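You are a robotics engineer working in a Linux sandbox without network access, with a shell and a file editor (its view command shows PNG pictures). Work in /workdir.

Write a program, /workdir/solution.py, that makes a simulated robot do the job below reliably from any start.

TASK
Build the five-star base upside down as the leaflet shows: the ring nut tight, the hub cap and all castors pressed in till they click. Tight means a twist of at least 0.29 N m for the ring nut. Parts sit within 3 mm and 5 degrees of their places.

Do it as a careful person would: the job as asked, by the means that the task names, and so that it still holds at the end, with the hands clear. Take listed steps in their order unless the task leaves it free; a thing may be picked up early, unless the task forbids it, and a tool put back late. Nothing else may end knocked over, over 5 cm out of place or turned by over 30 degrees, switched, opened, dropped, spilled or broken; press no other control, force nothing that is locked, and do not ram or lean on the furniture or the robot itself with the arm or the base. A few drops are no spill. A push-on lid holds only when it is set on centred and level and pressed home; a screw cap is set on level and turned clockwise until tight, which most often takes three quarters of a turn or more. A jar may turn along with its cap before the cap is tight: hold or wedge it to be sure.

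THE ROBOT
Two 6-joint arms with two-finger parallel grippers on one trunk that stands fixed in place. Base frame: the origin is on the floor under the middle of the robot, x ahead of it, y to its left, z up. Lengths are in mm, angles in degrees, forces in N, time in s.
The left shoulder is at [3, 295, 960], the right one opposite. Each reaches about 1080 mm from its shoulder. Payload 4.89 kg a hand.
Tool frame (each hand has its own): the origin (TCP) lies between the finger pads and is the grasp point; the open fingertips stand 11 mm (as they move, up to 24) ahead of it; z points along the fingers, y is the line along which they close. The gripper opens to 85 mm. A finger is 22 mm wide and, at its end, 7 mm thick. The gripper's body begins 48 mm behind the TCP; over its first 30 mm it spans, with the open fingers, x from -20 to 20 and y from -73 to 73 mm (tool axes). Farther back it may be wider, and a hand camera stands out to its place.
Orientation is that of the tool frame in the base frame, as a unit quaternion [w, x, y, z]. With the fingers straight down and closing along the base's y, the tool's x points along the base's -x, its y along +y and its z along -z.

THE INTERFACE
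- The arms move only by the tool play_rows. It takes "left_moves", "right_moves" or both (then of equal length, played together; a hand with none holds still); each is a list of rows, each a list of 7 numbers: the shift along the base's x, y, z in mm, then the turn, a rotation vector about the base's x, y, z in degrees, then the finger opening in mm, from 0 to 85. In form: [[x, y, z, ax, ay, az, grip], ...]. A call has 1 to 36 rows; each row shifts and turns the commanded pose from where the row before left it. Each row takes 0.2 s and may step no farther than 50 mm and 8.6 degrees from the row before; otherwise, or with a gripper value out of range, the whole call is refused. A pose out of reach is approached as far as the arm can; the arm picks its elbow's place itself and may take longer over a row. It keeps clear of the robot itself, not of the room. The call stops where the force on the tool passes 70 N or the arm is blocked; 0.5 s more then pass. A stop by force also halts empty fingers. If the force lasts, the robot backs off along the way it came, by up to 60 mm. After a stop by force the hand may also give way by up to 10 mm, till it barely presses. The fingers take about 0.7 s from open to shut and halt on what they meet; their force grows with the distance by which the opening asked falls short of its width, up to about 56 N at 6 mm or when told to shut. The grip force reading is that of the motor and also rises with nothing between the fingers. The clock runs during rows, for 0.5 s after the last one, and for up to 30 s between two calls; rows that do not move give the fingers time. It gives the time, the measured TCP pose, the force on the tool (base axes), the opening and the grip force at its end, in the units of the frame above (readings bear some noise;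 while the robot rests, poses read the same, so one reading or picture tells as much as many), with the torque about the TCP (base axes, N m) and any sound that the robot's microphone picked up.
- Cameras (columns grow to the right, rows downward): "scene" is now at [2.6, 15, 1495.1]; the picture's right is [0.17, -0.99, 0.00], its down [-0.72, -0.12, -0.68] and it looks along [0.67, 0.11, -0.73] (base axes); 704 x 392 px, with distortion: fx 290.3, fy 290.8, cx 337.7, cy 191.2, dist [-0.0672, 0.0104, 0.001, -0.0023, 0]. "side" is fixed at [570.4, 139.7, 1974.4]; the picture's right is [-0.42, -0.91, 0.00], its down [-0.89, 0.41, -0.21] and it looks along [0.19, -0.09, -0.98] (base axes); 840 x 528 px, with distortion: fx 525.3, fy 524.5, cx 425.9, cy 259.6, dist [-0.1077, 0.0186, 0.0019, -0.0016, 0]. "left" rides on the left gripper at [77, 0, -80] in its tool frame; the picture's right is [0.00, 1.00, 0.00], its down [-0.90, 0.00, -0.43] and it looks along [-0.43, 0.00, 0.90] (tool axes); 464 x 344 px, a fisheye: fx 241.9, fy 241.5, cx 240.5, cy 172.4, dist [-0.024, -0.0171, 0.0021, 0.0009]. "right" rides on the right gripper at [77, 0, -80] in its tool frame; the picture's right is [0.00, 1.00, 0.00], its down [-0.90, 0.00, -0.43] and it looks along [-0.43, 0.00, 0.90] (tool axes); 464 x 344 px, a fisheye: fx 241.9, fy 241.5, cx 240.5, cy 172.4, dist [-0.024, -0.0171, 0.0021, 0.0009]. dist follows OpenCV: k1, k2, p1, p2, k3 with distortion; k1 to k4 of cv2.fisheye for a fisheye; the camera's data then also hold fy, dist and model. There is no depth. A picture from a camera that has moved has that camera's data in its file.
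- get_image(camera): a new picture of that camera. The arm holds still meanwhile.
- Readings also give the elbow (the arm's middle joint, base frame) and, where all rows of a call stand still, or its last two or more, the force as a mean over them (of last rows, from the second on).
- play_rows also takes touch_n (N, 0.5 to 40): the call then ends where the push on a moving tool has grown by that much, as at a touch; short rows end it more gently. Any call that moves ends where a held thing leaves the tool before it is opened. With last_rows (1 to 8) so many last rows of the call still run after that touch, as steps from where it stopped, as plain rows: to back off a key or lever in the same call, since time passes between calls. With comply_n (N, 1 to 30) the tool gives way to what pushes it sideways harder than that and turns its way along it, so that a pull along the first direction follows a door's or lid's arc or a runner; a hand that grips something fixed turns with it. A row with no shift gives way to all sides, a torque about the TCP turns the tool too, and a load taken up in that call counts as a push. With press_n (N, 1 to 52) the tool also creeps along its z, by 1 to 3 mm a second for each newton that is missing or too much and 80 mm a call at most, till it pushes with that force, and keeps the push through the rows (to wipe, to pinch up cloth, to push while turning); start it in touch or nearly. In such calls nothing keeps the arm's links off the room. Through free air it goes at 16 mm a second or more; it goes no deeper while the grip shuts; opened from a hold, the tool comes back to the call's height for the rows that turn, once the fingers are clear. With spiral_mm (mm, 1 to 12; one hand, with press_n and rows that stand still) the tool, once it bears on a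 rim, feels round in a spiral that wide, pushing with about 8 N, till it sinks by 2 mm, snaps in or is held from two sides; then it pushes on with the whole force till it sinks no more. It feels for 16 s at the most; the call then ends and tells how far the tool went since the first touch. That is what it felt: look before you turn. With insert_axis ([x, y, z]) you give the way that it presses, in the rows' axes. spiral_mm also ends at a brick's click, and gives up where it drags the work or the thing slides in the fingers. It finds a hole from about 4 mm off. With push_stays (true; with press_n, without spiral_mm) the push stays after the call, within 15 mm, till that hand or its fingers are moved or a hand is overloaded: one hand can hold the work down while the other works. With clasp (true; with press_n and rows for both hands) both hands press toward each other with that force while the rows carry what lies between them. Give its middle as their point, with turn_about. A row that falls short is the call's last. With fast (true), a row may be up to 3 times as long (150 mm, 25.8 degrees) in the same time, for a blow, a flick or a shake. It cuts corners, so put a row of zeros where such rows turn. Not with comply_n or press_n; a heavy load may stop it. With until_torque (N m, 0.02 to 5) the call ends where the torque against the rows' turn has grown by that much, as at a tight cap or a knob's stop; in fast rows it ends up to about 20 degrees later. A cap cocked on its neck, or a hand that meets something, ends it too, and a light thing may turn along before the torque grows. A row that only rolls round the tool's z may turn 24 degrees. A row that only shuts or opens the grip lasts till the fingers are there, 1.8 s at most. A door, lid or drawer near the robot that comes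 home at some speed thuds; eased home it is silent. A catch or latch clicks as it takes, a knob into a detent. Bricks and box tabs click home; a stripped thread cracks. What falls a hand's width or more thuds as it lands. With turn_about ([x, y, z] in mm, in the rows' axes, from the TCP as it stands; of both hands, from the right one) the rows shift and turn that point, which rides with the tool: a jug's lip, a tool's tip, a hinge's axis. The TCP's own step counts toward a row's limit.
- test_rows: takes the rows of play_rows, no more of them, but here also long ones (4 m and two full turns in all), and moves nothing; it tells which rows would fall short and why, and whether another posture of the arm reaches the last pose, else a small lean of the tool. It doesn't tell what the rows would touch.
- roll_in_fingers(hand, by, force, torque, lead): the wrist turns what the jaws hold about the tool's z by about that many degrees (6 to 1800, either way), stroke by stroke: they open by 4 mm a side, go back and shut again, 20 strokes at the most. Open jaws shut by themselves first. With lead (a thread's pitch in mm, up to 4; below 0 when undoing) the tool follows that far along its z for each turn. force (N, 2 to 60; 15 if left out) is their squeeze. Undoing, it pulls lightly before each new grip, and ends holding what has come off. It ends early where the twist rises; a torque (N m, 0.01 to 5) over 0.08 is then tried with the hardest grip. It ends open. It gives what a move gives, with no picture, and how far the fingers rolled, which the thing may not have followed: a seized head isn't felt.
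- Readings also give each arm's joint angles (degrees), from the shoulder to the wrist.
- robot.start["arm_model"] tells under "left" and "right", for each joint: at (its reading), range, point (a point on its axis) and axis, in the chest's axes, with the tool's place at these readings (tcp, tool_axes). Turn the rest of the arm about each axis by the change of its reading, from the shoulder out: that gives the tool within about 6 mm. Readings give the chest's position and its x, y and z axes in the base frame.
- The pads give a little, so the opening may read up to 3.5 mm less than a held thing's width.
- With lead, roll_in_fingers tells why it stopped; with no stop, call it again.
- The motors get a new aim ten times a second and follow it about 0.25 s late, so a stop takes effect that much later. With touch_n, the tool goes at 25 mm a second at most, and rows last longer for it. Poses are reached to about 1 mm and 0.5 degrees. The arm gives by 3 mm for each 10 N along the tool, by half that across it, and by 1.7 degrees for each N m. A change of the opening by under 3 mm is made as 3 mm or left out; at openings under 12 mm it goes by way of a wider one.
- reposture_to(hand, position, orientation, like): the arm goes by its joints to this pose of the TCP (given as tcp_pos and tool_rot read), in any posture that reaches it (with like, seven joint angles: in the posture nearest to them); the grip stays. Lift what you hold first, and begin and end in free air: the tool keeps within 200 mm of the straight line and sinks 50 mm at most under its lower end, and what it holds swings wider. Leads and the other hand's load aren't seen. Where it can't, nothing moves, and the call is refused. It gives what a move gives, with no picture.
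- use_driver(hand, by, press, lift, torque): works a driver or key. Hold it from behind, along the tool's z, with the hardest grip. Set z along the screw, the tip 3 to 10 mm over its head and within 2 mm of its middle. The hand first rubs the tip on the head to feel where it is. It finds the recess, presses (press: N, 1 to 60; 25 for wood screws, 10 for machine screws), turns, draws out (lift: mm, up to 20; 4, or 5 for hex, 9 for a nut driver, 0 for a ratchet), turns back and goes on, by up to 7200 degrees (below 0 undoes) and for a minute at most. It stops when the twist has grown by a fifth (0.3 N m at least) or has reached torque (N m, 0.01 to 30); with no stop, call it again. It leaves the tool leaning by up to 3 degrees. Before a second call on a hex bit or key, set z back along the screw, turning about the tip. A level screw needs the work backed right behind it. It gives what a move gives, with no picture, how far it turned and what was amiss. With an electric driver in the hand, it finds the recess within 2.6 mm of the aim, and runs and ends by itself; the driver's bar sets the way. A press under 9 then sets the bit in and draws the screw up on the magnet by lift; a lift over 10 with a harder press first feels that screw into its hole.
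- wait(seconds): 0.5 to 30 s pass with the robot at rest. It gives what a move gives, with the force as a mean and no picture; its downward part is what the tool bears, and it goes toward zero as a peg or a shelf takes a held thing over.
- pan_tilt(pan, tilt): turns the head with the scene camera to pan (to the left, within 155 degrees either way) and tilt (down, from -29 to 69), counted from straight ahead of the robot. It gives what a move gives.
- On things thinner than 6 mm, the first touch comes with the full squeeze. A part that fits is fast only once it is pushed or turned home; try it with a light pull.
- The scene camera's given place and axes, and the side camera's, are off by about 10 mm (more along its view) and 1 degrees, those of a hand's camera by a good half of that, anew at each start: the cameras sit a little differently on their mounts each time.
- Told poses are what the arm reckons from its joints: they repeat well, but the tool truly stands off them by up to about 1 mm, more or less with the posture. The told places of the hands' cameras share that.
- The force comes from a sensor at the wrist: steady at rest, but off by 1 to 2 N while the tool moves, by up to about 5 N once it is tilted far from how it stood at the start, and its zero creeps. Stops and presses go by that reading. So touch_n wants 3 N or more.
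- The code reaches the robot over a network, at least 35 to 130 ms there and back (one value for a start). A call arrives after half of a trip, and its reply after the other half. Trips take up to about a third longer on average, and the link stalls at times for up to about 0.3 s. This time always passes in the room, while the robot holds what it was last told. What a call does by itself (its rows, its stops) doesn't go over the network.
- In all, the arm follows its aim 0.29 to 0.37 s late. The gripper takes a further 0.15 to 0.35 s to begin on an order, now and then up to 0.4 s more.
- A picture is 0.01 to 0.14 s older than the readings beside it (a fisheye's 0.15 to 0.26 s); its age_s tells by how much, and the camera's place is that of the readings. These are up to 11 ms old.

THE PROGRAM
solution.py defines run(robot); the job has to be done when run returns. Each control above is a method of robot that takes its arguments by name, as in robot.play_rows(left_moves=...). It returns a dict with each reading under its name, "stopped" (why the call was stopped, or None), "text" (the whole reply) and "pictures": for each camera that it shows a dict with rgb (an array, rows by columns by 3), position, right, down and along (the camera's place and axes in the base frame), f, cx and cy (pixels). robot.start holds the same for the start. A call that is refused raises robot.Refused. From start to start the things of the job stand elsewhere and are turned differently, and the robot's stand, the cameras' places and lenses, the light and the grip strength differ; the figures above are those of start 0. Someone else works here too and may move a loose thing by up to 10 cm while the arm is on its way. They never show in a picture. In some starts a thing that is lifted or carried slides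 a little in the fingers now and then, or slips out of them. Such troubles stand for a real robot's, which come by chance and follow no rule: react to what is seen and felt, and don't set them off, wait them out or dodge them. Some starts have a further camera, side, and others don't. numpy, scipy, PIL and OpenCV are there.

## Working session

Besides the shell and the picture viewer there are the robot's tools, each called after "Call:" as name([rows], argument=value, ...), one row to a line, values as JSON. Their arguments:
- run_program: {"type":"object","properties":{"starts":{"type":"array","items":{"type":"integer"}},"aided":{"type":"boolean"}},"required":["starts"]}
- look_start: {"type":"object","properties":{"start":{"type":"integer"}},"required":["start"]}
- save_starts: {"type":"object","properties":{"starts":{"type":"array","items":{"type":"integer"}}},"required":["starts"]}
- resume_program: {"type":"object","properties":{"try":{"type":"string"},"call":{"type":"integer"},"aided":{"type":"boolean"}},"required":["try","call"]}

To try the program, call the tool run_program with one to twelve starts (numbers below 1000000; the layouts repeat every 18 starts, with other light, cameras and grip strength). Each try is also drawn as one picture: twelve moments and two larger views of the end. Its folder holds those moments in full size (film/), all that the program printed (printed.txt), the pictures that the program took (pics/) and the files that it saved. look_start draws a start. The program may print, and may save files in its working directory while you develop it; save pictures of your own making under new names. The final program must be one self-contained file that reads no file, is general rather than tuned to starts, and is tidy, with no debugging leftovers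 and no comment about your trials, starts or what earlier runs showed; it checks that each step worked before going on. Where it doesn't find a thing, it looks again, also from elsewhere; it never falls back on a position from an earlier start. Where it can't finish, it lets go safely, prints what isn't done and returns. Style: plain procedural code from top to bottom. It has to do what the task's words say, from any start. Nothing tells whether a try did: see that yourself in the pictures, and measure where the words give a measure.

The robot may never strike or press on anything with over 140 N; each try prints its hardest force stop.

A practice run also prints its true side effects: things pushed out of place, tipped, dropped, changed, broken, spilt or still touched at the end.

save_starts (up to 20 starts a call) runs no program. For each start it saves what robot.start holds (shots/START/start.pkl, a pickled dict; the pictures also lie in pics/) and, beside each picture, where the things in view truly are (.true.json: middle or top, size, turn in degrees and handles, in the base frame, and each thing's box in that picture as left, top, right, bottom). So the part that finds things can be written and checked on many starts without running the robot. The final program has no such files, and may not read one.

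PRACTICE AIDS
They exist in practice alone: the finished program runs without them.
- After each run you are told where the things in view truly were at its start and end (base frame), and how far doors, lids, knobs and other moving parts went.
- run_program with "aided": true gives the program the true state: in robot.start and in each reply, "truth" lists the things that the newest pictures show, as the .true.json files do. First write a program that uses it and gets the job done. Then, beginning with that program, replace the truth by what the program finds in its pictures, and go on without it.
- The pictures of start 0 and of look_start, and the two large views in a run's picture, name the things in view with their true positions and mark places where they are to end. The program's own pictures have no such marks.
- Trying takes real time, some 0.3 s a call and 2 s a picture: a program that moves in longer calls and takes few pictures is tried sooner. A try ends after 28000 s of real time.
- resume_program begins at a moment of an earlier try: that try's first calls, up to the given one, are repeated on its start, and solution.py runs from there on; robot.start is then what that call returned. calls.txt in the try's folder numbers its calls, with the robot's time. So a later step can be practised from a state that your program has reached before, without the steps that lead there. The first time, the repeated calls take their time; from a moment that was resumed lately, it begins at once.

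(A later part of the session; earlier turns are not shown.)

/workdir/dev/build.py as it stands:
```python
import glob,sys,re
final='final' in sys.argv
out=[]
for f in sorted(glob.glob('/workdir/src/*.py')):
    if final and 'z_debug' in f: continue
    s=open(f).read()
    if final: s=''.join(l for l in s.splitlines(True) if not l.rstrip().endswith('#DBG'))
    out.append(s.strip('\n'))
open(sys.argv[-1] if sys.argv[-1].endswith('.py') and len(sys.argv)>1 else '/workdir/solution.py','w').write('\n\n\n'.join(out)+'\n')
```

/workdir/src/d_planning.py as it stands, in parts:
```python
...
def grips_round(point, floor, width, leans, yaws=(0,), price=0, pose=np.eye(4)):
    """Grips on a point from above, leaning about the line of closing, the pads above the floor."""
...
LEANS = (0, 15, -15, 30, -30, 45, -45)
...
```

```bash
cd /workdir; cat src/d_planning.py
```

```text
# ---------------------------------------------------------------------------------- planning

DOWN = np.diag([-1.0, 1, -1])
SPINS = np.array([frame(rotation=turn(Z, yaw)) for yaw in range(0, 360, 15)])
CORNER = np.array([350, -850])                  # where the height maps begin
SHOULDERS = {"left": np.array([60, 420, 960]), "right": np.array([60, -420, 960])}
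LENS, SIGHT = np.array([77, 0, -80]), np.array([-0.43, 0, 0.903])   # the camera on the tool


def wrist(hand, place, pointing):
    """The joints of the wrist, from the tool inwards, its middle link and the arm's stretch."""
    shoulder = SHOULDERS[hand]
    side = np.sign(shoulder[1])
    outer = place - 242 * pointing
    away = outer - shoulder
    azimuth = (np.arctan2(away[..., 1], away[..., 0])
               + side * np.arcsin(np.minimum(134 / length(away[..., :2]), 1)))
    across = np.stack([-np.sin(azimuth), np.cos(azimuth), 0 * azimuth], -1)
    link = unit(np.cross(pointing, across))
    inner = outer - 100 * link
    forearm = inner + 134 * side * across
    joints = [outer, inner, (inner + forearm) / 2, forearm, 0.85 * forearm + 0.15 * shoulder]
    return Record(joints=np.stack(joints, -2), link=link, stretch=length(forearm - shoulder))


def roll_of(hand, tools):
    """The angle of the arm's last joint, anticlockwise as seen from behind the tool."""
    link = wrist(hand, tools[..., :3, 3], tools[..., :3, 2]).link
    return np.degrees(np.arctan2(-np.sum(link * tools[..., :3, 1], -1),
                                 -np.sum(link * tools[..., :3, 0], -1)))


def nearest_hand(point):
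    return min(HANDS, key=lambda hand: wrist(hand, point, -Z).stretch)


def tool_at(hand, place, pointing, roll):
    x = turn(pointing, -roll) @ -wrist(hand, place, pointing).link
    return frame(place, np.array([x, np.cross(pointing, x), pointing]).T)


def in_reach(hand, tools, rise=0):
    stretch = wrist(hand, tools[..., :3, 3] + rise * Z, tools[..., :3, 2]).stretch
    return (stretch < 808) & (abs(roll_of(hand, tools)) < 168) & (tools[..., 2, 2] < -0.48)


@lru_cache
def hand_points(opening, width):
    """Points on the fingers, open and on a thing of that width, on the gripper and the camera."""
    points = [(x, y, -50) for x in (-20, 0, 20) for y in (-14, 0, 14)]
    points += [(x, y, z) for x in (62, 77, 92) for y in (-14, 14) for z in (-72, -108)]
    points += [(x, y, z) for x, y in circle(38)[::4] for z in (-72, -110, -150, -190)]
    for side, half in product((1, -1), (opening / 2, width / 2)):
        tip = fingertip(2 * half)
        points += [(x, side * (half + y), tip) for x in (-11, -4, 4, 11) for y in (0, 7.5)]
        points += [(x, side * (half + y), tip - z) for x in (-11, 11)
                   for y, z in ((0, 13), (10, 13), (0, 26), (13, 26))]
        points += [(x, side * (half + y), tip - z) for x in (-18, 0, 18)
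                   for y, z in ((0, 42), (16, 42), (32, 46), (32, 80))]
    return np.array(points)


def height_maps(things, margins=(1, 2, 5, 9, 45)):
    """How high the things stand over each mm of the table, widened by each of the margins."""
    heights = {margin: np.full((1000, 1900), TOP, np.uint16) for margin in margins}
    for block in sorted(blocks(things), key=lambda points: points[:, 2].max()):
        hull = cv2.convexHull(np.round(block[:, 1::-1] - CORNER[::-1]).astype(np.int32))
        for margin, image in heights.items():
            cv2.fillConvexPoly(image, hull, round(block[:, 2].max()))
            cv2.polylines(image, [hull], True, round(block[:, 2].max()), 2 * margin)
    return heights


def sunk(heights, points):
    """How far the lowest of each set of points lies under a height map; below 0 if all are clear."""
    cells = np.clip(points[..., :2] + 0.5 - CORNER, 0, np.array(heights.shape) - 1).astype(np.int32)
    return np.max(heights[cells[..., 0], cells[..., 1]] - points[..., 2], axis=-1)


def carried(poses, points):
    return points @ np.swapaxes(poses[..., :3, :3], -1, -2) + poses[..., None, :3, 3]


def surroundings(*without):
    return [item for item in SCENE.boards + SCENE.backdrop + SCENE.parts
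            if not any(item is other for other in without)]


def hand_costs(hand, tools, points, heights, rise=70):
    """How awkward each tool pose is; endless where the arm can't take it or rise from it."""
    costs = np.full(tools.shape[:-2], np.inf)
    able = in_reach(hand, tools) & in_reach(hand, tools, rise)
    tools = tools[able]
    arm, points = wrist(hand, tools[:, :3, 3], tools[:, :3, 2]), carried(tools, points)
    cost = (4 * (1 + tools[:, 2, 2]) + (roll_of(hand, tools) / 170) ** 2
            + ramp(arm.stretch, 770, 808) + 2 * ramp(-tools[:, 2, 0], 0.2, 0.8))
    for margin, price in ((1, np.inf), (2, 8), (5, 2), (9, 0.7)):
        cost[sunk(heights[margin], points) > -1] += price
    cost[sunk(heights[45], arm.joints - 60 * Z) > 0] = np.inf
    costs[able] = cost
    return costs


def viewpoint(hand, point, like, distance):
    """A pose, turned much like the one given, from which the hand's camera looks at a point."""
    outward = turn(Z, heading(point - SHOULDERS[hand]))
    tools = []
    for lean, yaw in product(range(0, 61, 6), range(0, 360, 15)):
        rotation = outward @ turn(Y, -lean) @ outward.T @ turn(Z, yaw) @ DOWN
        tools.append(frame(point - rotation @ (LENS + distance * SIGHT), rotation))
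    tools = np.array(tools)
    unlike = np.arccos(np.clip((np.sum(tools[:, :3, :3] * like, (1, 2)) - 1) / 2, -1, 1))
    slant = ramp(tools[:, 2, :3] @ SIGHT, -0.85, -0.4)
    heights, points = height_maps(surroundings()), hand_points(85, 85) + 10 * Z
    for rise in (0, 30, 60, 100):
        costs = hand_costs(hand, frame(rise * Z) @ tools, points, heights, 0) + 3 * (unlike + slant)
        if np.isfinite(costs.min()):
            return shifted(tools[np.argmin(costs)], rise * Z)
    return None


def grips_round(point, floor, width, leans, yaws=(0,), price=0, pose=np.eye(4)):
    """Grips on a point from above, leaning about the line of closing, the pads above the floor."""
    grips, height = [], point[2] - floor
    for yaw, lean in product(yaws, leans):
        rotation, slant = turn(Z, yaw) @ turn(Y, -lean) @ DOWN, np.radians(abs(lean))
        inset = min(height / (2 * np.sin(slant) + 1e-9), 11)
        depth = min((height - inset * np.sin(slant)) / np.cos(slant), 15.5)
        place = point - rotation @ (np.sign(lean) * (11 - inset), 0, fingertip(width) - depth)
        grips.append(Record(pose=pose @ frame(place, rotation), width=width, opening=width + 11,
                            price=price))
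    return grips


def leg_grips():
    """Across the beam from above, best near its middle, and from each other face."""
    grips = [grip for x, price in ((88, 0), (62, 1), (120, 3), (165, 6), (15, 6))
             for yaw, extra in ((0, 0), (180, 3))
             for grip in grips_round((x, 0, 22), 9, round(2 * rail(x)) - 4 * (x < 30), LEANS,
                                     (yaw,), price + extra)]
    for roll, x in product((90, -90, 180), (100, 60, 140)):
        face = frame((0, 0, 14.9), turn(X, roll))
        grips += grips_round((x, 0, 9), 2.5, 29, (0, 25, -25), (0, 180), abs(x - 100) / 20, face)
    return grips


def castor_grips():
    """Across the wheels' faces or their treads, from the side of the treads or of a face."""
    grips = (grips_round((0, 0, 0), -20, 44, LEANS, (180,))
             + grips_round((0, 0, 0), -20, 44, LEANS, (0,), 4)
             + grips_round((1.7, 0, 0), -17, 54, (45,), (90, -90))
             + grips_round((1.7, 0, 0), -17, 54, (-45,), (90, -90), 2))
    for spin in (-90, 90):
        grips += grips_round((0, 0, 0), -16, 44, (0, 20, -20, 40, -40), (0, 180), 3,
                             frame(rotation=turn(Y, spin)))
    for face, side in ((AXLE, 1), (FLIP @ AXLE, -1)):
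        past_stem = side * np.array([30, 60, 210, 240])
        for height, floor, price in ((4, -11, 0), (16, 4, 1)):
            grips += grips_round((1.7, 0, height), floor, 54, LEANS[:5], (90, -90), price, face)
            grips += grips_round((0, 0, height), floor, 52, (0, 20, -20), past_stem, price + 1, face)
        grips += grips_round((0, 0, 19), 10, 52, (20, -20, 35, -35), (0, 45, 135, 180, 225, 315),
                             4, face)
    return grips


LEANS = (0, 15, -15, 30, -30, 45, -45)
LYING = frame(rotation=turn(Y, 78.6))           # has z up where a bush lies on its side
GRIPS = {
    "hub": grips_round((0, 0, 58), 42, 34, LEANS[:5], range(0, 360, 15)),
    "leg": leg_grips(),
    "plate": grips_round((0, 0, 15.5), 5.5, 50, LEANS),
    "nut": grips_round((0, 0, 14.5), 3, 55, LEANS),
    "cap": (grips_round((0, 0, 19.5), 11.5, 37, LEANS)
            + grips_round((0, 0, -1.5), -9.5, 20, (45, -45, 58, -58), pose=FLIP)
            + grips_round((0, 0, -11.5), -19, 37, (45, -45, 58, -58), price=1, pose=FLIP)),
    "bush": (grips_round((0, 0, 24.5), 15, 24, LEANS)
             + grips_round((0, 0, -8), -18, 16, LEANS, pose=FLIP)
             + grips_round((-22, 0, 4.6), -5, 24, (0, 20, -20, 40, -40), (0, 180), 1, LYING)
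             + grips_round((-2, 0, 0.6), -5, 16, (-50,), (0,), 1, LYING)
             + grips_round((-2, 0, 0.6), -5, 16, (50,), (180,), 1, LYING)
             + grips_round((-13.5, 0, 3), -4, 27, (0,), (90, -90), 3, frame(rotation=turn(Y, 90)))),
    "castor": castor_grips(),
}
# How far from lying flat a part may be let go; it then tips over the rest of the way.
TIPS = {"leg": 35, "bush": 35, "cap": 24}


def same_poses(kind, pose):
    """The poses in which a part looks as it does in this one."""
    if kind not in ROUND:
        return pose[None]
    y = unit(np.cross(Z + 0.01 * X, pose[:3, 2]))
    return frame(pose[:3, 3], np.array([np.cross(y, pose[:3, 2]), y, pose[:3, 2]]).T) @ SPINS


def grip_costs(kind, poses, heights):
    """The cost of each hand (first axis) on a part in each of the poses with each grip (last)."""
    def cost(hand, grip):
        points = hand_points(grip.opening, grip.width)
        return grip.price + hand_costs(hand, poses @ grip.pose, points, heights)
    return np.array([np.stack([cost(hand, grip) for grip in GRIPS[kind]], -1) for hand in HANDS])


def free_spots(heights):
    """The spots of the bare table between the boards that have most room round them."""
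    free = np.uint8(heights[1] == TOP)
    free[:int(SCENE.area[0, 0] - CORNER[0])] = 0
    left, right = (int(board.pose[1, 3] - CORNER[1]) for board in SCENE.boards)
    free[:, left:] = free[:, :right] = 0
    room, spots = cv2.distanceTransform(free, cv2.DIST_L2, 5), []
    for _ in range(7):
        row, column = np.unravel_index(np.argmax(room), room.shape)
        spots.append(np.array([*(CORNER + (row, column)), TOP], float))
        cv2.circle(room, (int(column), int(row)), 80, 0, -1)
    return spots


def has_room(item, heights):
    return sunk(heights[9], apply(item.pose, skin(item))) < 1


def stopovers(kind, heights):
    """Ways to lay a part down on free spots: for each, its poses at rest, then tipped both ways."""
    poses = []
    for spot, (lean, _) in product(free_spots(heights), RESTS[kind][:4 if kind == "leg" else 2]):
        tip = TIPS.get(kind, 0) * (kind == "leg" or lean.any())
        for yaw in range(0, 360, 30) if kind not in ROUND or lean.any() else [0]:
            flat, *tipped = (resting(kind, turn(Z, yaw) @ turn(lean + roll * X, 1), spot)
                             for roll in (0, tip, -tip))
            if has_room(flat, heights):
                ways = [flat.pose] + [shifted(t.pose, 4 * Z) for t in tipped if kind in TIPS]
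                poses.append([same_poses(kind, pose) for pose in ways])
    return np.array(poses)


def plan(item, goals, stops):
    """For each hand and grip, the cost of getting a part into one of the goal poses, and where
    to take it first if it may be laid down and taken anew so many times on the way."""
    kind, heights = item.kind, height_maps(surroundings(item))
    # A bush is let go above its seat, where the fingertips meet the leg, and slides home.
    costs = grip_costs(kind, frame(8 * Z * (kind == "bush")) @ goals, heights)
    costs[:, (goals[:, None] @ [grip.pose for grip in GRIPS[kind]])[..., 2, 2] > -0.68] = np.inf
    loose = height_maps([p for p in SCENE.parts if not p.fitted and p is not item], (2,))[2]
    costs[:, sunk(loose, carried(goals, skin(item))) > 2] = np.inf
    if kind == "castor":        # once fitted, it stands in the way of taking others close by
        for other in parts(kind, False):
            near = length((goals[:, :3, 3] - middle(other))[:, :2]) < 125
            costs[:, near] += 12 * (other is not item)
    ahead, targets, direct = costs.min(1), goals[costs.argmin(1)], np.ones(costs[:, 0].shape, bool)
    rests = stopovers(kind, heights) if stops else []
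    if len(rests):
        costs = grip_costs(kind, rests, heights)        # by hand, rest, tip, spin and grip
        costs[:, :, 1:] += 3
        for _ in range(stops):
            onward = (costs[:, :, 0] + ahead[:, None, None]).min((0, 2, 3))
            through = (costs + onward[:, None, None, None] + 6).reshape(2, -1, costs.shape[-1])
            better = through.min(1) < ahead
            targets[better] = rests.reshape(-1, 4, 4)[through.argmin(1)][better]
            ahead, direct = np.minimum(ahead, through.min(1)), direct & ~better
    return Record(ahead=ahead, targets=targets, direct=direct)


def choose(item, way):
    """The cheapest hand and grip to take a part with, given the way on from there."""
    poses = same_poses(item.kind, item.pose)
    costs = grip_costs(item.kind, poses, height_maps(surroundings(item))) + way.ahead[:, None]
    hand, pose, grip = np.unravel_index(np.argmin(costs), costs.shape)
    return Record(cost=costs.min(), item=item, hand=HANDS[hand], pose=poses[pose],
                  grip=GRIPS[item.kind][grip], target=way.targets[hand, grip],
                  direct=way.direct[hand, grip])


def handiest(items, goals):
    """The cheapest choice for any of the parts; stopovers count only where none is easy."""
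    for stops in (0, 2):
        choice = min((choose(item, plan(item, goals, stops)) for item in items),
                     key=attrgetter("cost"))
        if choice.cost < 8:
            break
    trace("choice", choice.hand, round(choice.cost, 1), choice.direct, [g is choice.grip for g in GRIPS[choice.item.kind]].index(True), say(choice.item))  #DBG
    return choice


def parts(kind, fitted=None):
    return [p for p in SCENE.parts if p.kind == kind and fitted in (None, p.fitted)]


def forget(item):
    SCENE.parts = [p for p in SCENE.parts if p is not item]


def seats(kind):
    """The places for a kind of part: what carries each, and where on that it lies."""
    if kind == "bush":
        return [(leg, frame((SOCKET, 0, 9.8))) for leg in parts("leg", True)]
    if kind == "castor":
        return [(bush, frame(4.9 * Z)) for bush in parts("bush", True)]
    if kind == "leg":
        return [(hub, frame(spoke @ X * PIN, spoke)) for hub in parts("hub") for spoke in STAR]
    return [(hub, frame({"plate": 29.8, "nut": 54, "cap": 62.8}[kind] * Z)) for hub in parts("hub")]


def nearest_seat(kind, pose):
    return min(seats(kind), key=lambda pair: length((pair[0].pose @ pair[1] - pose)[:3, 3]))


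def vacancies(kind):
    """For each place that is still empty, all poses in which a part would fill it."""
    spins = np.eye(4)[None] if kind == "leg" else SPINS @ frame(-STEM * (kind == "castor"))
    return [carrier.pose @ seat @ spins for carrier, seat in seats(kind)
            if all(length(middle(thing(kind, carrier.pose @ seat)) - middle(p)) > 90
                   for p in parts(kind, True))]


def building_site(hub):
    """The pose of the hub that leaves most room for the star and is within easiest reach; once
    it is set down, it stays unless it gains much by a move."""
    heights = height_maps(surroundings(hub, *parts("leg")), (3, 6, 14, 25, 40))
    front, between = SCENE.area[0, 0], np.mean([board.pose[1, 3] for board in SCENE.boards])
    sites = np.array([hub.pose] + [
        frame((front + x, between + y, TOP), turn(Z, heading(hub.pose[:3, 0]) + yaw))
        for x, y, yaw in product(range(130, 320, 10), range(-80, 90, 10), range(-36, 36, 4))])
    beam = np.array([(x, y, 0) for x in (60, 90, 120, 150, 180, 205, 229, 243) for y in (-14, 14)])
    star = carried(sites[:, None], np.array([beam @ spoke.T for spoke in STAR]))
    sockets = carried(sites, np.array([spoke @ X * (PIN + SOCKET) for spoke in STAR]))
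    costs = sum(price * (sunk(heights[margin], star) > 5).sum(1)
                for margin, price in zip(heights, (30, 8, 3, 1.5, 0.5)))
    overhang = front - sockets[..., 0]
    costs += np.sum(ramp(overhang, -15, 15) + 10 * ramp(overhang, 15, 70), 1)
    costs += np.sum(ramp(length((sockets - SHOULDERS["right"])[..., :2]), 880, 1040), 1)
    costs += 8 * ramp(length((sites[:, :3, 3] - SHOULDERS["left"])[:, :2]), 780, 900)
    if hub.fitted:
        costs[1:] += 20 + length(sockets[1:] - sockets[0]).max(1) / 15
    return sites[np.argmin(costs)]
```

```bash
cd /workdir; cat src/f_keeping.py src/g_building.py src/z_debug.py
```

```text
# ---------------------------------------------------------------------- keeping track of things

LOOKOUTS = {"left": [(745, 330), (935, 330), (935, 650), (745, 650)],
            "right": [(745, -330), (935, -330), (925, -50), (745, -50)]}
TOURS = cycle([(0, 0, 0), (-40, -130, 30), (-100, 70, -40)])    # ahead, outwards and yaw


def survey():
    """Views of the whole table by both hands, from other places on each tour."""
    views, (ahead, outwards, yaw) = [], next(TOURS)
    for hand in HANDS:
        side = np.sign(SHOULDERS[hand][1])
        spots = [np.array([x + ahead, y + side * outwards, TOP]) for x, y in LOOKOUTS[hand]]
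        for spot in [middle(hub) for hub in parts("hub", True)] + spots:
            views += look_at(hand, spot, turn(Z, side * yaw) @ DOWN, 330)
    return views


def calibrate(hand, hub, far_views):
    """Looks at the hub from four sides, to learn where it is and how the camera sits."""
    spot, views = middle(hub), []
    outward = turn(Z, heading(spot - SHOULDERS[hand]))
    for yaw, lean, aside in ((0, 30, 50), (-75, 20, 0), (0, 10, -50), (75, 20, 0)):
        views += look_at(hand, spot + aside * outward @ Y,
                         outward @ turn(Z, yaw) @ turn(Y, -lean) @ DOWN, 210)
    slack = (10, 10, 0.1, 0.2, 0.2, 5)
    fit([hub], views, [], slack, reaches=(14, 10, 6, 4), calibrate=hand)
    rivals = [resting("hub", turn(Z, yaw), middle(hub)) for yaw in range(0, 72, 6)]
    hub.pose = max(rivals, key=lambda rival: fit([rival], views, [], FLAT, reaches=(4, 2))).pose
    more = [view for view in far_views if view.hand == hand and clarity(view, hub) > 0.25]
    score = fit([hub], views + more, [], slack, reaches=(5, 4, 3, 2, 2), calibrate=hand)
    trace("calibrated", hand, len(views), round(score, 2), say(hub), MOUNT[hand][:3, 3], turn_vector(MOUNT[hand][:3, :3]))  #DBG
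    if len(views) < 3 or score < 0.55:
        MOUNT[hand] = np.eye(4)
        raise RuntimeError("the hub isn't seen clearly")


def get_bearings():
    """Learns the table, the boards, the cameras and where the parts lie."""
    views = survey()
    learn_wood(views)
    find_furniture(views)
    spots = [guess.spot for guess in guesses("hub", views, [], SCENE.area)]
    if not spots:
        raise RuntimeError("the hub isn't in sight")
    SCENE.parts = [resting("hub", np.eye(3), min(spots, key=ground))]
    for hand in HANDS[::-1]:
        calibrate(hand, SCENE.parts[0], views)
    find_furniture(views)
    search_missing(views)
    SCENE.surveyed = True


def on_table(*without):
    without += tuple(arm.load for arm in ARMS.values())
    return [p for p in SCENE.parts if not any(p is item for item in without)]


def base():
    """The hub, then all that is fitted to it."""
    return parts("hub", True) + [p for p in SCENE.parts if p.fitted and p.kind != "hub"]


def move_base(moves, views, enough):
    """Moves the base by that move which the views bear out best; tells whether they bear out any."""
    fitted, loose = base(), [p for p in SCENE.parts if not p.fitted]
    best = (0.45, fitted)
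    for move in moves:
        rival = [thing(p.kind, move @ p.pose) for p in fitted]
        score = fit(rival, views, loose + rival, FLAT, reaches=(8, 4, 2))
        best = max(best, (score - abs(heading(move[:3, 0])) / 1000, rival), key=first)
        if best[0] > enough:
            break
    trace("base", round(best[0], 2), len(moves), change(fitted[0].pose, best[1][0].pose))  #DBG
    for item, rival in zip(fitted, best[1]):
        item.pose = rival.pose
    return best[1] is not fitted


def follow_base(views):
    """Follows small shifts and turns of the base; tells whether it is seen about where it was."""
    return move_base([turned(np.eye(4), turn(Z, yaw), middle(base()[0]))
                      for yaw in (0, 1.5, -1.5, 3, -3, 5, -5, 7, -7, 10, -10)], views, 0.65)


def find_base(views):
    """Finds the base where it was or, if it was moved, by its legs or its bare hub."""
    centre, marks = middle(base()[0]), parts("leg", True) or base()
    views = best_views(views, base()[0], 4)
    if not follow_base(views):
        found = search(marks[0].kind, views, [p for p in SCENE.parts if not p.fitted], len(marks),
                       area_round(centre, 280))
        moves = [level_move(known.pose, seen.pose) for seen, known in product(found, marks)
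                 if seen.pose[2, 2] > 0.99]
        move_base([move for move in moves if length(apply(move, centre) - centre) < 160], views, 1)


def sits_right(item, goal):
    """Whether a part lies well within the tolerance of a goal pose."""
    point, axis = STEM * (item.kind == "castor"), 0 if item.kind == "leg" else 2
    return (length(apply(item.pose, point) - apply(goal, point)) < 2.5
            and angle_between(item.pose[:3, axis], goal[:3, axis]) < 5)


def search_missing(views):
    """Looks on the table for the parts that aren't known."""
    for kind, count in COUNTS.items():
        if len(parts(kind)) < count:
            SCENE.parts += search(kind, views, on_table(), count - len(parts(kind)), SCENE.area)
    trace("stock", {name: len(parts(name)) for name in COUNTS})  #DBG


def search_aloft(kind, views):
    """Looks for a part that lies unnoticed in one of its places or on top of other things."""
    for poses in vacancies(kind) if kind not in ("hub", "cap") else []:
        rivals = [thing(kind, pose) for pose in (poses if kind == "castor" else poses[:1])]
        merit, item = recognise(rivals, views, on_table(), 6)
        trace("   seat", round(merit, 2), say(item))  #DBG
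        if merit > 0.5 and length((middle(item) - middle(rivals[0]))[:2]) < 45:
            return [item]
    return search(kind, views, on_table(), 1, SCENE.area, 33)


def take_stock(kind):
    """Checks the parts that can have moved and looks for the missing, most for those of a kind."""
    views = survey()
    if base():
        find_base(views)
    for item in on_table():
        movable = not item.fitted or item.kind == "leg" and not parts("plate", True)
        if movable and max(clarity(view, item) for view in views) > 0.45:
            merit, seen = recognise([item], views, on_table(item), 10)
            trace("   check", round(merit, 2), say(seen))  #DBG
            if merit < 0.4 or item.fitted and length(middle(seen) - middle(item)) > 8:
                forget(item)
            item.pose = level_move(item.pose, seen.pose) @ item.pose if item.fitted else seen.pose
    search_missing(views)
    if len(parts(kind)) < COUNTS[kind]:
        views += survey()
        search_missing(views)
    if len(parts(kind)) < COUNTS[kind]:
        SCENE.parts += search_aloft(kind, views)


def inspect(hand, item, like, doubt):
    """Looks closely at a loose part from two sides, and round about if its merit there leaves
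    doubt; tells whether it has been seen closely."""
    spot, others = middle(item), on_table(item)
    aside = turn(Z, -50 * np.sign(roll_of(hand, frame(spot, like)) + 0.1)) @ like
    views = look_at(hand, spot, aside, 175) + look_at(hand, spot, like, 165)
    merit, seen = recognise([item], views, others, 16) if views else (0, item)
    trace("inspect", round(merit, 2), say(seen), change(item.pose, seen.pose))  #DBG
    found = []
    if merit < doubt:
        views = look_at(hand, spot, aside, 300) + look_at(hand, spot, like, 300)
        found = search(item.kind, views, others, 1, area_round(spot, 130)) if views else []
    if merit < 0.33 and not found:
        forget(item)
        raise RuntimeError(f"the {item.kind} isn't where it was")
    item.pose = (found + [seen])[0].pose
    return not found
# ---------------------------------------------------------------------------------- building

ORDER = ("hub", "leg", "plate", "nut", "cap", "bush", "castor")
CLICKING = ("cap", "castor")
# How deep each part goes into its place, how far short of that it may stop by a light push, and
# how far the hand stands back to see the place.
FITS = {"leg": (14.6, 3, 0), "plate": (43.5, 3, 75), "nut": (19.3, 3, 45), "cap": (10.5, 6, 35),
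        "bush": (20, 8, 10), "castor": (22.1, 7, 25)}
TIGHT = 0.29                                    # N m


def lay_down(hand, target, doubt=6):
    """Sets the hand's load down on the table, which it may meet sooner or later by the doubt."""
    item, tool = ARMS[hand].load, target @ inverse(ARMS[hand].hold)
    travel(hand, shifted(tool, (10 + doubt) * Z))
    feel_down(hand, tool, doubt, 4)
    release(hand)
    item.pose = at_rest(item).pose


def lay_aside(hand):
    """Sets the hand's load down on a free spot, turned so that it lies as low as it can."""
    arm = ARMS[hand]
    heights = height_maps(surroundings(arm.load))
    leans = [turn(axis, lean) for axis in (X, Y) for lean in range(-45, 46, 15)]
    ways = [resting(arm.load.kind, turn(Z, yaw) @ lean @ DOWN @ arm.hold[:3, :3], spot)
            for spot, yaw, lean in product(free_spots(heights), range(0, 360, 30), leans)]
    costs = hand_costs(hand, np.array([way.pose for way in ways]) @ inverse(arm.hold),
                       hand_points(arm.wide, round(arm.width)) - 4 * Z, heights)
    costs += [(middle(way)[2] - TOP) / 2 + 50 * (not has_room(way, heights)) for way in ways]
    if not np.isfinite(costs.min()):
        raise RuntimeError(f"there is no room to lay the {arm.load.kind} down")
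    lay_down(hand, ways[np.argmin(costs)].pose, 15)


def check_hold(hand, view):
    """Sees how the load lies in the fingers; it may have slid down or turned in them."""
    arm, item = ARMS[hand], ARMS[hand].load
    axes, pads = arm.pose[:3, :3], apply(arm.pose, 6 * Z)
    slack, spins, rivals = (1.5, 0.8, 0.7, 0.7, 1.5, 0.7), [0], []
    if item.kind == "castor":           # it rolls easily about its axle
        slack, spins = (2, 2, 2, 3, 3, 3), (0, 10, -10, 20, -20, 32, -32)
    for spin, drop, tip in product(spins, (0, 3, 6, 10), (0, 7, -7)):
        if abs(spin) < 15 or not (drop or tip):
            pose = shifted(item.pose @ frame(rotation=turn(Y, spin)), -drop * Z)
            rival = thing(item.kind, turned(pose, turn(axes[:, 1], tip), pads))
            share = fit([rival], [view], on_table(), slack, axes)
            doubt = 0.005 * (drop + abs(tip) + abs(spin))
            rivals.append((support(rival, [view], on_table(), share - doubt), share, rival.pose))
    _, share, pose = max(rivals, key=first)
    trace("hold", round(share, 2), change(arm.hold, inverse(arm.pose) @ pose))  #DBG
    if share < 0.4:
        raise RuntimeError(f"the {item.kind} has turned in the fingers")
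    item.pose, arm.hold = pose, inverse(arm.pose) @ pose


def push_home(hand, kind, tool, spiral):
    """Lowers the load into its place and presses it if it has to click; tells if it is home."""
    def press(force, count, **options):
        play(hand, still(hand, count), press_n=force, insert_axis=[0, 0, -1], **options)
        return (ARMS[hand].pose - tool)[2, 3]

    (depth, short, _), clicks = FITS[kind], ROBOT.clicks
    left = feel_down(hand, tool, 6, 3)
    if left > max(depth - 5, short):
        left = press(10, 3, spiral_mm=spiral)
    if short < left < depth - 3:                # caught on the way in
        left = press(12, 3, spiral_mm=2)
    trace("left", round(left, 1), (ARMS[hand].pose - tool)[:2, 3])  #DBG
    near = -4.5 < left < short
    for force in (25, 40, 52, 52):
        if kind in CLICKING and near and ROBOT.clicks == clicks:
            press(force, 5)
    return ROBOT.clicks > clicks if kind in CLICKING else near


def install(hand, target):
    """Puts the hand's load into its place on the base and lets go of it there."""
    arm, item = ARMS[hand], ARMS[hand].load
    depth, _, back = FITS[item.kind]
    carrier = nearest_seat(item.kind, target)[0]
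    seat = inverse(carrier.pose) @ target
    for spiral in (4, 5, 6, 7):
        tool = carrier.pose @ seat @ inverse(arm.hold)
        travel(hand, shifted(tool, (depth + 22) * Z - back * unit(tool[:3, 0] * (1, 1, 0))))
        view = look(hand)
        check_hold(hand, view)
        if not follow_base([view]):
            raise RuntimeError("the base isn't where it was")
        before = carrier.pose  #DBG
        stack = [p for p in base() if length((p.pose - carrier.pose)[:2, 3]) < 5]
        score = (  #DBG
        fit(stack, [view], SCENE.parts, np.divide(FLAT, 3), reaches=(3, 2))
        ); trace("carrier", round(score, 2), change(before, carrier.pose))  #DBG
        tool = carrier.pose @ seat @ inverse(arm.hold)
        travel(hand, shifted(tool, (depth + 7) * Z))
        if push_home(hand, item.kind, tool, spiral):
            item.fitted = item.kind in CLICKING
            release(hand)
            return confirm(hand, item, carrier, seat)
        lift(hand, depth + 25)
    raise RuntimeError(f"the {item.kind} didn't go into its place")


def confirm(hand, item, carrier, seat):
    """Looks whether a part that was let go sits in its place, and keeps where that is."""
    item.pose = carrier.pose @ seat
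    views = look_at(hand, middle(item), ARMS[hand].pose[:3, :3], 165)
    if not follow_base(views):
        raise RuntimeError("the base isn't where it was")
    goal = item.pose = carrier.pose @ seat
    score = fit([item], views, on_table(), (2, 2, 1, 1, 1, 2))
    trace("confirm", round(score, 2), change(goal, item.pose))  #DBG
    if not (item.fitted or score > 0.4 and sits_right(item, goal)):
        raise RuntimeError(f"the {item.kind} doesn't sit right")
    item.pose, item.fitted = goal, True
    fit([item], views, on_table(), np.divide(FLAT, 3), reaches=(3, 2))


def slide_base(site):
    """Draws the hub, with the legs on its pins, over the table to another site."""
    hub = parts("hub")[0]
    choice = choose(hub, plan(hub, site[None], 0))
    if not np.isfinite(choice.cost):
        raise RuntimeError("the hub is out of reach")
    hand, arm = choice.hand, ARMS[choice.hand]
    grasp(hand, hub.pose @ choice.grip.pose, choice.grip)
    start = arm.pose
    play(hand, rows(hand, start, site @ inverse(hub.pose) @ start, 5, 1.5), touch_n=15)
    for item in base():
        item.pose = level_move(start, arm.pose) @ item.pose
    release(hand)
    if not follow_base(look_at(hand, middle(hub), arm.pose[:3, :3], 260)):
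        raise RuntimeError("the base didn't follow the hand")


def advance(kind):
    """Takes the handiest loose part of a kind to its place, or a step nearer to it."""
    if not parts(kind, False) or not parts("hub"):
        raise RuntimeError(f"no loose {kind} is in sight")
    hub = parts("hub")[0]
    site = building_site(hub) if kind in ("hub", "leg") else hub.pose
    if hub.fitted and not np.allclose(site, hub.pose):
        return slide_base(site)
    goals = (site @ [frame(rotation=spoke) for spoke in STAR] if kind == "hub"
             else np.concatenate(vacancies(kind)))
    choice = handiest(parts(kind, False), goals)
    item = choice.item
    for doubt in (0.45 if kind == "castor" else 0.6, 0.33, 0.33):
        hand, like = choice.hand, (choice.pose @ choice.grip.pose)[:3, :3]
        if not np.isfinite(choice.cost):
            hand, like = nearest_hand(middle(item)), DOWN
        sure = inspect(hand, item, like, doubt)
        choice = handiest([item], goals)
        if sure:
            break
    if not np.isfinite(choice.cost):
        raise RuntimeError(f"there is no way to take the {kind} to its place")
    hand, arm = choice.hand, ARMS[choice.hand]
    grasp(hand, choice.pose @ choice.grip.pose, choice.grip)
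    arm.load, arm.hold = item, inverse(arm.pose) @ choice.pose
    if choice.direct and kind != "hub":
        return install(hand, choice.target)
    lay_down(hand, choice.target)
    if choice.direct:
        sure = inspect(hand, item, arm.pose[:3, :3], 0.6)
        item.fitted = sure and length((item.pose - choice.target)[:3, 3]) < 12


def align_legs():
    """Pinches each leg that has swung on its pins back into line."""
    hub = parts("hub")[0]
    hand = nearest_hand(middle(hub))
    views = [view for yaw in (-35, 35) for view in
             look_at(hand, middle(hub), turn(Z, yaw) @ DOWN, 300)]
    if not follow_base(views):
        raise RuntimeError("the base isn't where it was")
    for leg in parts("leg"):
        goal = hub.pose @ nearest_seat("leg", leg.pose)[1]
        score = fit([leg], views, on_table(), FLAT, reaches=(8, 4, 2))
        trace("leg", round(score, 2), change(goal, leg.pose))  #DBG
        if score > 0.45 and angle_between(leg.pose[:3, 0], goal[:3, 0]) > 1.1:
            pinches = grips_round((150, 0, 22), 9, 26, LEANS[:5], (0, 180))
            heights, points = height_maps(surroundings(leg)), hand_points(50, 26)
            cost, hand, pinch = min(((hand_costs(side, (goal @ pinch.pose)[None], points, heights)[0],
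                                      side, pinch) for side, pinch in product(HANDS, pinches)), key=first)
            if np.isfinite(cost):
                grasp(hand, goal @ pinch.pose, Record(width=26, opening=50))
                release(hand)
                leg.pose = goal


def roll_nut(hand, step, count, **options):
    """Rolls the hand clockwise by so many steps; gives why it was stopped, if it was."""
    return play(hand, [[0, 0, 0, *map(float, step * ARMS[hand].pose[:3, 2]), 0]] * count, **options)


def twist_nut(hand):
    """Winds up the twist on the snug nut by degrees, pressing so that the base stays; gives the
    most that the nut has borne at rest."""
    arm, twist = ARMS[hand], 0
    for force in (20, 20, 20, 25, 30, 35, 40):
        roll_nut(hand, 0.75, 2, press_n=force)
        play(hand, still(hand, 3), press_n=force)
        twist = max(twist, arm.twist - arm.idle_twist)
        if twist > 1.8 * TIGHT:
            break
    return twist


def tighten():
    """Screws the ring nut down stroke by stroke, till it bears more than the twist that is asked."""
    align_legs()
    hub, nut = parts("hub")[0], parts("nut")[0]
    place = hub.pose[:3, 3] + (50.5 + fingertip(55)) * Z
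    hand = nearest_hand(place)
    for _ in range(6):
        grasp(hand, tool_at(hand, place, -Z, 156), Record(width=55, opening=70))
        snug = roll_nut(hand, 8.5, 36, press_n=8, until_torque=0.18)
        twist = twist_nut(hand) if snug else 0
        release(hand)
        trace("stroke", snug, round(twist, 2))  #DBG
        SCENE.tight = twist > 1.2 * TIGHT
        if SCENE.tight:
            nut.pose = hub.pose @ frame(47.6 * Z)
        if snug and not follow_base(look_at(hand, middle(hub), DOWN, 300)):
            raise RuntimeError("the base isn't where it was")
        if SCENE.tight:
            return
    raise RuntimeError("the ring nut doesn't get tight")


def recover(kind):
    """Frees the hands after a mishap and looks the table over."""
    for hand, arm in ARMS.items():
        if arm.opening == 0 and not arm.load:
            release(hand)
        if arm.pose[2, 3] < TOP + 130:
            lift(hand, 70)
        if arm.load and base():
            find_base([look(hand)])
        if arm.load:
            lay_aside(hand)
    if SCENE.surveyed:
        take_stock(kind)


def persist(kind, done, step):
    """Repeats a step till its work is done, recovering from mishaps; tells whether it is."""
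    mishaps, troubled = 0, False
    for _ in range(8 + 4 * COUNTS[kind]):
        if (done() and not troubled) or mishaps > 3 + COUNTS[kind]:
            break
        try:
            if troubled:
                recover(kind)
            troubled = False
            if not done():
                step()
        except (RuntimeError, ROBOT.link.Refused) as mishap:
            print(f"Mishap: {mishap}.")
            trace_mishap(mishap)  #DBG
            mishaps, troubled = mishaps + 1, True
    return done()


def build():
    """Does the steps of the leaflet in their order; gives the first that isn't done."""
    if not persist("hub", lambda: SCENE.surveyed, get_bearings):
        return "finding the parts"
    for kind in ORDER:
        if not persist(kind, lambda: len(parts(kind, True)) == COUNTS[kind], lambda: advance(kind)):
            return f"fitting {COUNTS[kind] - len(parts(kind, True))} {kind}(s)"
        if kind == "nut" and not persist(kind, lambda: SCENE.tight, tighten):
            return "tightening the ring nut"
    return None


def stand_clear(hand):
    """Lets go of what the hand holds and takes it away from the work."""
    arm = ARMS[hand]
    try:
        if arm.load:
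            lay_aside(hand)
        elif arm.opening == 0:
            release(hand)
        travel(hand, PARKS[hand], 85)
    except (RuntimeError, ROBOT.link.Refused) as mishap:
        print(f"Mishap: {mishap}.")
        if arm.load:
            feel_down(hand, shifted(arm.pose, (TOP - arm.pose[2, 3]) * Z))
            release(hand)
        lift(hand, 80)


def run(robot):
    ROBOT.link = robot
    cv2.setNumThreads(1)
    note(robot.start)
    undone = build()
    for hand in sorted(HANDS, key=lambda side: ARMS[side].pose[2, 3]):
        stand_clear(hand)
    print(f"Not done: {undone} and the steps after it." if undone else "The base is built.")
import pickle, time, traceback
np.set_printoptions(suppress=True, precision=1, linewidth=200)
DEBUG = Record(log=None, views=[], t=0)
def trace(*words):
    if DEBUG.log is None: DEBUG.log = open("log.txt", "w")
    print("%6.1f" % DEBUG.t, *words, file=DEBUG.log, flush=True)
def say(it): return '%s %s z%s yaw %.1f' % (it.kind, middle(it).round(1), np.array2string(it.pose[:3, 2], precision=2), heading(it.pose[:3, 0]))
def change(a, b): return 'moved %s %s' % ((b - a)[:3, 3], turn_vector(b[:3, :3] @ a[:3, :3].T))
def trace_reply(hand, moves, options, reply):
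    DEBUG.t = reply["t"]; arm = ARMS[hand]
    extra = [l for l in reply["text"].split("\n") if not l.startswith(("left_", "right_", "chest", "head", "t:", "stopped", "left joints", "right joints", "truth"))]
    trace("   .", hand[0], len(moves), *["%s=%s" % (k[:6], v) for k, v in options.items() if k not in ("insert_axis", "fast")], arm.pose[:3, 3], "lean %.0f roll %.0f" % (angle_between(arm.pose[:3, 2], -Z), roll_of(hand, arm.pose)),
          "F", np.array(reply[hand + "_ft_force"]), "Mz", arm.twist, "w", arm.width, (reply["stopped"] or "").split("): ")[-1][:40], " | ".join(extra)[:150])
def trace_view(view):
    record = dict(vars(view), maps=None, rgb=cv2.imencode(".png", view.rgb)[1], gripper=(view.gripper.pose, ARMS[view.hand].width), mount=dict(MOUNT), wood=dict(WOOD),
                  parts=[(p.kind, p.pose, p.fitted, any(p is a.load for a in ARMS.values())) for p in SCENE.parts], boards=[(b.kind, b.pose) for b in SCENE.boards])
    with open("views.pkl", "ab") as f: pickle.dump(record, f)
    DEBUG.views.append(0); trace("   view", len(DEBUG.views) - 1, view.hand)
DEBUG.mishaps = 0
def trace_mishap(mishap):
    trace("MISHAP", mishap); DEBUG.mishaps += 1
    if DEBUG.mishaps > 6 or DEBUG.t > 1900: raise KeyError("debug abort")
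plain_run = run
def run(robot):
    try: plain_run(robot)
    except Exception:
        trace(traceback.format_exc()); print(traceback.format_exc()[-600:])
    for p in SCENE.parts: trace("end", p.fitted, say(p))
    print("t", DEBUG.t)
```

```bash
cd /workdir; python3 - <<'E'
import re
p='src/d_planning.py'; s=open(p).read()
old='''    grips = (grips_round((0, 0, 0), -20, 44, LEANS, (180,))
             + grips_round((0, 0, 0), -20, 44, LEANS, (0,), 4)
'''
new='''    grips = (grips_round((0, 0, 0), -20, 44, (0, 15, 30, 45), (180,))
             + grips_round((0, 0, 0), -20, 44, (-15, -30, -45), (180,), 2)   # the stem is hidden
             + grips_round((0, 0, 0), -20, 44, LEANS, (0,), 4)
'''
assert old in s
open(p,'w').write(s.replace(old,new))
E
python3 dev/build.py; (time python3 dev/mock.py 4) 2>&1 | tail -12; grep -E "hold|choice" runs/mock/log.txt | tail -22
```

```text
606 released left castor gap 0.0 err 0.06 tilt 0.1
629 released left castor gap 0.0 err None tilt 90.0
655 released left castor gap 0.0 err 0.17 tilt 0.2
677 released right castor gap 0.0 err None tilt 90.0
708 released left castor gap 0.0 err 0.1 tilt 0.1
The base is built.
t 716.0000000000235
real 132.55720376968384

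real	2m14.474s
user	2m4.038s
sys	0m9.650sgrep: runs/mock/log.txt: No such file or directory
```

Call:
run_program(starts=[18,20,22,23])

```text
start 18: the program ran to its end; ended at 1041 s after 541 calls; force stops 0; side effects: none; picture: runs/012_start18/film.png
truly, at the start (base frame, mm): star base hub middle [852.0, 80.0, 777.0], turned -78.0 degrees; star base leg middle [739.0, 659.0, 764.0], turned 0.0 degrees; castor bush middle [663.0, -198.0, 762.0], turned 6.0 degrees; star base leg middle [739.0, 597.0, 764.0], turned 0.0 degrees; castor bush middle [690.0, -310.0, 762.0], turned -124.0 degrees; star base leg middle [739.0, 535.0, 764.0], turned 0.0 degrees; castor bush middle [608.0, -295.0, 753.0], turned 108.0 degrees; star base leg middle [739.0, 473.0, 764.0], turned 0.0 degrees; castor bush middle [730.0, -465.0, 762.0], turned 151.0 degrees; star base leg middle [739.0, 411.0, 764.0], turned 0.0 degrees; castor bush middle [713.0, -355.0, 762.0], turned -17.0 degrees; clamp plate middle [950.0, 617.0, 758.0], turned -90.0 degrees; soft tread castor middle [776.0, -201.0, 789.0], turned 4.0 degrees; soft tread castor middle [793.0, -313.0, 789.0], turned -146.0 degrees; soft tread castor middle [887.0, -443.0, 771.0], turned 143.0 degrees; soft tread castor middle [895.0, -152.0, 765.0], turned -50.0 degrees
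truly, at the end (base frame, mm): star base hub middle [760.0, 118.0, 777.0], turned -84.0 degrees; star base leg middle [643.0, 183.0, 755.0], turned 151.0 degrees; castor bush middle [807.0, 341.0, 763.0], turned 36.0 degrees; star base leg middle [661.0, 28.0, 755.0], turned -138.0 degrees; castor bush middle [987.0, 143.0, 763.0], turned -79.0 degrees; star base leg middle [788.0, 249.0, 755.0], turned 78.0 degrees; castor bush middle [591.0, -35.0, 763.0], turned 141.0 degrees; star base leg middle [814.0, -5.0, 755.0], turned -66.0 degrees; castor bush middle [560.0, 228.0, 763.0], turned -164.0 degrees; star base leg middle [894.0, 132.0, 755.0], turned 6.0 degrees; castor bush middle [852.0, -91.0, 763.0], turned -39.0 degrees; clamp plate middle [760.0, 118.0, 779.0], turned -114.0 degrees; soft tread castor middle [572.0, 241.0, 797.0], turned 47.0 degrees; soft tread castor middle [717.0, -363.0, 778.0], turned 78.0 degrees; soft tread castor middle [989.0, 160.0, 797.0], turned 82.0 degrees; soft tread castor middle [849.0, -74.0, 797.0], turned 100.0 degrees
Mishap: the castor slipped out of the fingers.
Mishap: there is no way to take the castor to its place.
Mishap: there is no way to take the castor to its place.
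Mishap: there is no way to take the castor to its place.
Mishap: there is no way to take the castor to its place.
Mishap: there is no way to take the castor to its place.
Mishap: there is no way to take the castor to its place.
py", line 1669, in run
    undone = build()
  File "solution.py", line 1641, in build
    if not persist(kind, lambda: len(parts(kind, True)) == COUNTS[kind], lambda: advance(kind)):
           ~~~~~~~^^^^^^^^^^^^^^^^^^^^^^^^^^^^^^^^^^^^^^^^^^^^^^^^^^^^^^^^^^^^^^^^^^^^^^^^^^^^^
  File "solution.py", line 1631, in persist
    trace_mishap(mishap)  #DBG
    ~~~~~~~~~~~~^^^^^^^^
  File "solution.py", line 1696, in trace_mishap
    if DEBUG.mishaps > 6 or DEBUG.t > 1900: raise KeyError("debug abort")
                                            ^^^^^^^^^^^^^^^^^^^^^^^^^^^^^
KeyError: 'debug abort'

t 1040.8

start 20: the program ran to its end; ended at 919 s after 413 calls; force stops 0; side effects: none; picture: runs/012_start20/film.png
truly, at the start (base frame, mm): star base hub middle [881.0, 151.0, 777.0], turned -119.0 degrees; star base leg middle [739.0, 730.0, 764.0], turned 0.0 degrees; castor bush middle [677.0, -256.0, 762.0], turned 128.0 degrees; star base leg middle [739.0, 668.0, 764.0], turned 0.0 degrees; castor bush middle [702.0, -165.0, 762.0], turned -22.0 degrees; star base leg middle [739.0, 606.0, 764.0], turned 0.0 degrees; castor bush middle [768.0, -46.0, 753.0], turned -67.0 degrees; star base leg middle [739.0, 544.0, 764.0], turned 0.0 degrees; castor bush middle [729.0, -305.0, 762.0], turned -9.0 degrees; star base leg middle [662.0, 387.0, 755.0], turned 136.0 degrees; castor bush middle [665.0, -363.0, 762.0], turned -56.0 degrees; clamp plate middle [950.0, 688.0, 758.0], turned -90.0 degrees; soft tread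 castor middle [622.0, -100.0, 762.0], turned 163.0 degrees; soft tread castor middle [788.0, -192.0, 771.0], turned -9.0 degrees; soft tread castor middle [890.0, -387.0, 771.0], turned -5.0 degrees; soft tread castor middle [933.0, -105.0, 763.0], turned -82.0 degrees
truly, at the end (base frame, mm): star base hub middle [774.0, 173.0, 777.0], turned -87.0 degrees; star base leg middle [670.0, 88.0, 755.0], turned -141.0 degrees; castor bush middle [1001.0, 188.0, 763.0], turned 101.0 degrees; star base leg middle [807.0, 304.0, 755.0], turned 76.0 degrees; castor bush middle [830.0, 395.0, 763.0], turned 83.0 degrees; star base leg middle [822.0, 49.0, 755.0], turned -69.0 degrees; castor bush middle [580.0, 294.0, 763.0], turned -36.0 degrees; star base leg middle [907.0, 182.0, 755.0], turned 4.0 degrees; castor bush middle [597.0, 29.0, 763.0], turned 12.0 degrees; star base leg middle [660.0, 245.0, 755.0], turned 148.0 degrees; castor bush middle [856.0, -39.0, 763.0], turned -30.0 degrees; clamp plate middle [774.0, 174.0, 779.0], turned -135.0 degrees; soft tread castor middle [1000.0, 206.0, 797.0], turned 93.0 degrees; soft tread castor middle [592.0, 281.0, 797.0], turned -47.0 degrees; soft tread castor middle [825.0, 412.0, 797.0], turned 106.0 degrees; soft tread castor middle [839.0, -46.0, 797.0], turned -157.0 degrees
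The base is built.
t 918.8

start 22: the program ran to its end; ended at 973 s after 448 calls; force stops 0; side effects: none; picture: runs/012_start22/film.png
truly, at the start (base frame, mm): star base hub middle [898.0, 255.0, 777.0], turned -76.0 degrees; star base leg middle [774.0, 836.0, 764.0], turned 0.0 degrees; castor bush middle [742.0, 60.0, 753.0], turned 93.0 degrees; star base leg middle [774.0, 774.0, 764.0], turned 0.0 degrees; castor bush middle [654.0, -138.0, 753.0], turned -66.0 degrees; star base leg middle [774.0, 712.0, 764.0], turned 0.0 degrees; castor bush middle [646.0, -80.0, 753.0], turned 108.0 degrees; star base leg middle [774.0, 650.0, 764.0], turned 0.0 degrees; castor bush middle [932.0, -266.0, 762.0], turned 79.0 degrees; star base leg middle [774.0, 588.0, 764.0], turned 0.0 degrees; castor bush middle [838.0, -349.0, 750.0], turned -73.0 degrees; clamp plate middle [985.0, 794.0, 758.0], turned -90.0 degrees; soft tread castor middle [778.0, -21.0, 771.0], turned -94.0 degrees; soft tread castor middle [820.0, -152.0, 793.0], turned -90.0 degrees; soft tread castor middle [697.0, -193.0, 771.0], turned 133.0 degrees; soft tread castor middle [938.0, 43.0, 762.0], turned -139.0 degrees
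truly, at the end (base frame, mm): star base hub middle [789.0, 303.0, 777.0], turned -89.0 degrees; star base leg middle [683.0, 221.0, 755.0], turned -143.0 degrees; castor bush middle [855.0, 521.0, 763.0], turned 126.0 degrees; star base leg middle [678.0, 379.0, 755.0], turned 146.0 degrees; castor bush middle [608.0, 164.0, 763.0], turned -44.0 degrees; star base leg middle [833.0, 177.0, 755.0], turned -71.0 degrees; castor bush middle [863.0, 87.0, 763.0], turned 128.0 degrees; star base leg middle [828.0, 431.0, 755.0], turned 73.0 degrees; castor bush middle [600.0, 431.0, 763.0], turned 50.0 degrees; star base leg middle [923.0, 305.0, 755.0], turned 1.0 degrees; castor bush middle [1017.0, 306.0, 763.0], turned -161.0 degrees; clamp plate middle [789.0, 303.0, 779.0], turned 92.0 degrees; soft tread castor middle [586.0, 441.0, 797.0], turned 146.0 degrees; soft tread castor middle [622.0, 175.0, 797.0], turned 37.0 degrees; soft tread castor middle [851.0, 538.0, 797.0], turned 103.0 degrees; soft tread castor middle [867.0, 105.0, 797.0], turned 79.0 degrees
Mishap: the hub slipped out of the fingers.
The base is built.
t 972.8

start 23: the program ran to its end; ended at 352 s after 196 calls; force stops 0; side effects: none; picture: runs/012_start23/film.png
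truly, at the start (base frame, mm): star base hub middle [791.0, 230.0, 777.0], turned -80.0 degrees; star base leg middle [668.0, 801.0, 764.0], turned 0.0 degrees; castor bush middle [550.0, 25.0, 753.0], turned 72.0 degrees; star base leg middle [668.0, 739.0, 764.0], turned 0.0 degrees; castor bush middle [622.0, 25.0, 753.0], turned 135.0 degrees; star base leg middle [668.0, 677.0, 764.0], turned 0.0 degrees; castor bush middle [551.0, -154.0, 753.0], turned -97.0 degrees; star base leg middle [668.0, 615.0, 764.0], turned 0.0 degrees; castor bush middle [621.0, -195.0, 762.0], turned 49.0 degrees; star base leg middle [668.0, 553.0, 764.0], turned 0.0 degrees; castor bush middle [642.0, -252.0, 762.0], turned -153.0 degrees; clamp plate middle [879.0, 759.0, 758.0], turned -90.0 degrees; soft tread castor middle [671.0, -45.0, 771.0], turned 134.0 degrees; soft tread castor middle [702.0, -132.0, 771.0], turned -147.0 degrees; soft tread castor middle [769.0, -335.0, 772.0], turned -39.0 degrees; soft tread castor middle [860.0, -11.0, 762.0], turned 173.0 degrees
truly, at the end (base frame, mm): star base hub middle [736.0, 191.0, 777.0], turned -82.0 degrees; star base leg middle [668.0, 801.0, 764.0], turned 0.0 degrees; castor bush middle [550.0, 25.0, 753.0], turned 72.0 degrees; star base leg middle [668.0, 739.0, 764.0], turned 0.0 degrees; castor bush middle [622.0, 25.0, 753.0], turned 135.0 degrees; star base leg middle [668.0, 677.0, 764.0], turned 0.0 degrees; castor bush middle [551.0, -154.0, 753.0], turned -97.0 degrees; star base leg middle [668.0, 615.0, 764.0], turned 0.0 degrees; castor bush middle [621.0, -195.0, 762.0], turned 49.0 degrees; star base leg middle [612.0, 308.0, 755.0], turned -1.0 degrees; castor bush middle [642.0, -252.0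, 762.0], turned -153.0 degrees; clamp plate middle [879.0, 759.0, 758.0], turned -90.0 degrees; soft tread castor middle [671.0, -45.0, 771.0], turned 134.0 degrees; soft tread castor middle [702.0, -132.0, 771.0], turned -147.0 degrees; soft tread castor middle [769.0, -335.0, 772.0], turned -39.0 degrees; soft tread castor middle [860.0, -11.0, 762.0], turned 173.0 degrees
Mishap: the base isn't where it was.
Mishap: the hub is out of reach.
Mishap: the hub is out of reach.
Mishap: the hub is out of reach.
Mishap: the hub is out of reach.
Mishap: the hub is out of reach.
Mishap: the hub is out of reach.
py", line 1669, in run
    undone = build()
  File "solution.py", line 1641, in build
    if not persist(kind, lambda: len(parts(kind, True)) == COUNTS[kind], lambda: advance(kind)):
           ~~~~~~~^^^^^^^^^^^^^^^^^^^^^^^^^^^^^^^^^^^^^^^^^^^^^^^^^^^^^^^^^^^^^^^^^^^^^^^^^^^^^
  File "solution.py", line 1631, in persist
    trace_mishap(mishap)  #DBG
    ~~~~~~~~~~~~^^^^^^^^
  File "solution.py", line 1696, in trace_mishap
    if DEBUG.mishaps > 6 or DEBUG.t > 1900: raise KeyError("debug abort")
                                            ^^^^^^^^^^^^^^^^^^^^^^^^^^^^^
KeyError: 'debug abort'

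t 352.4
```

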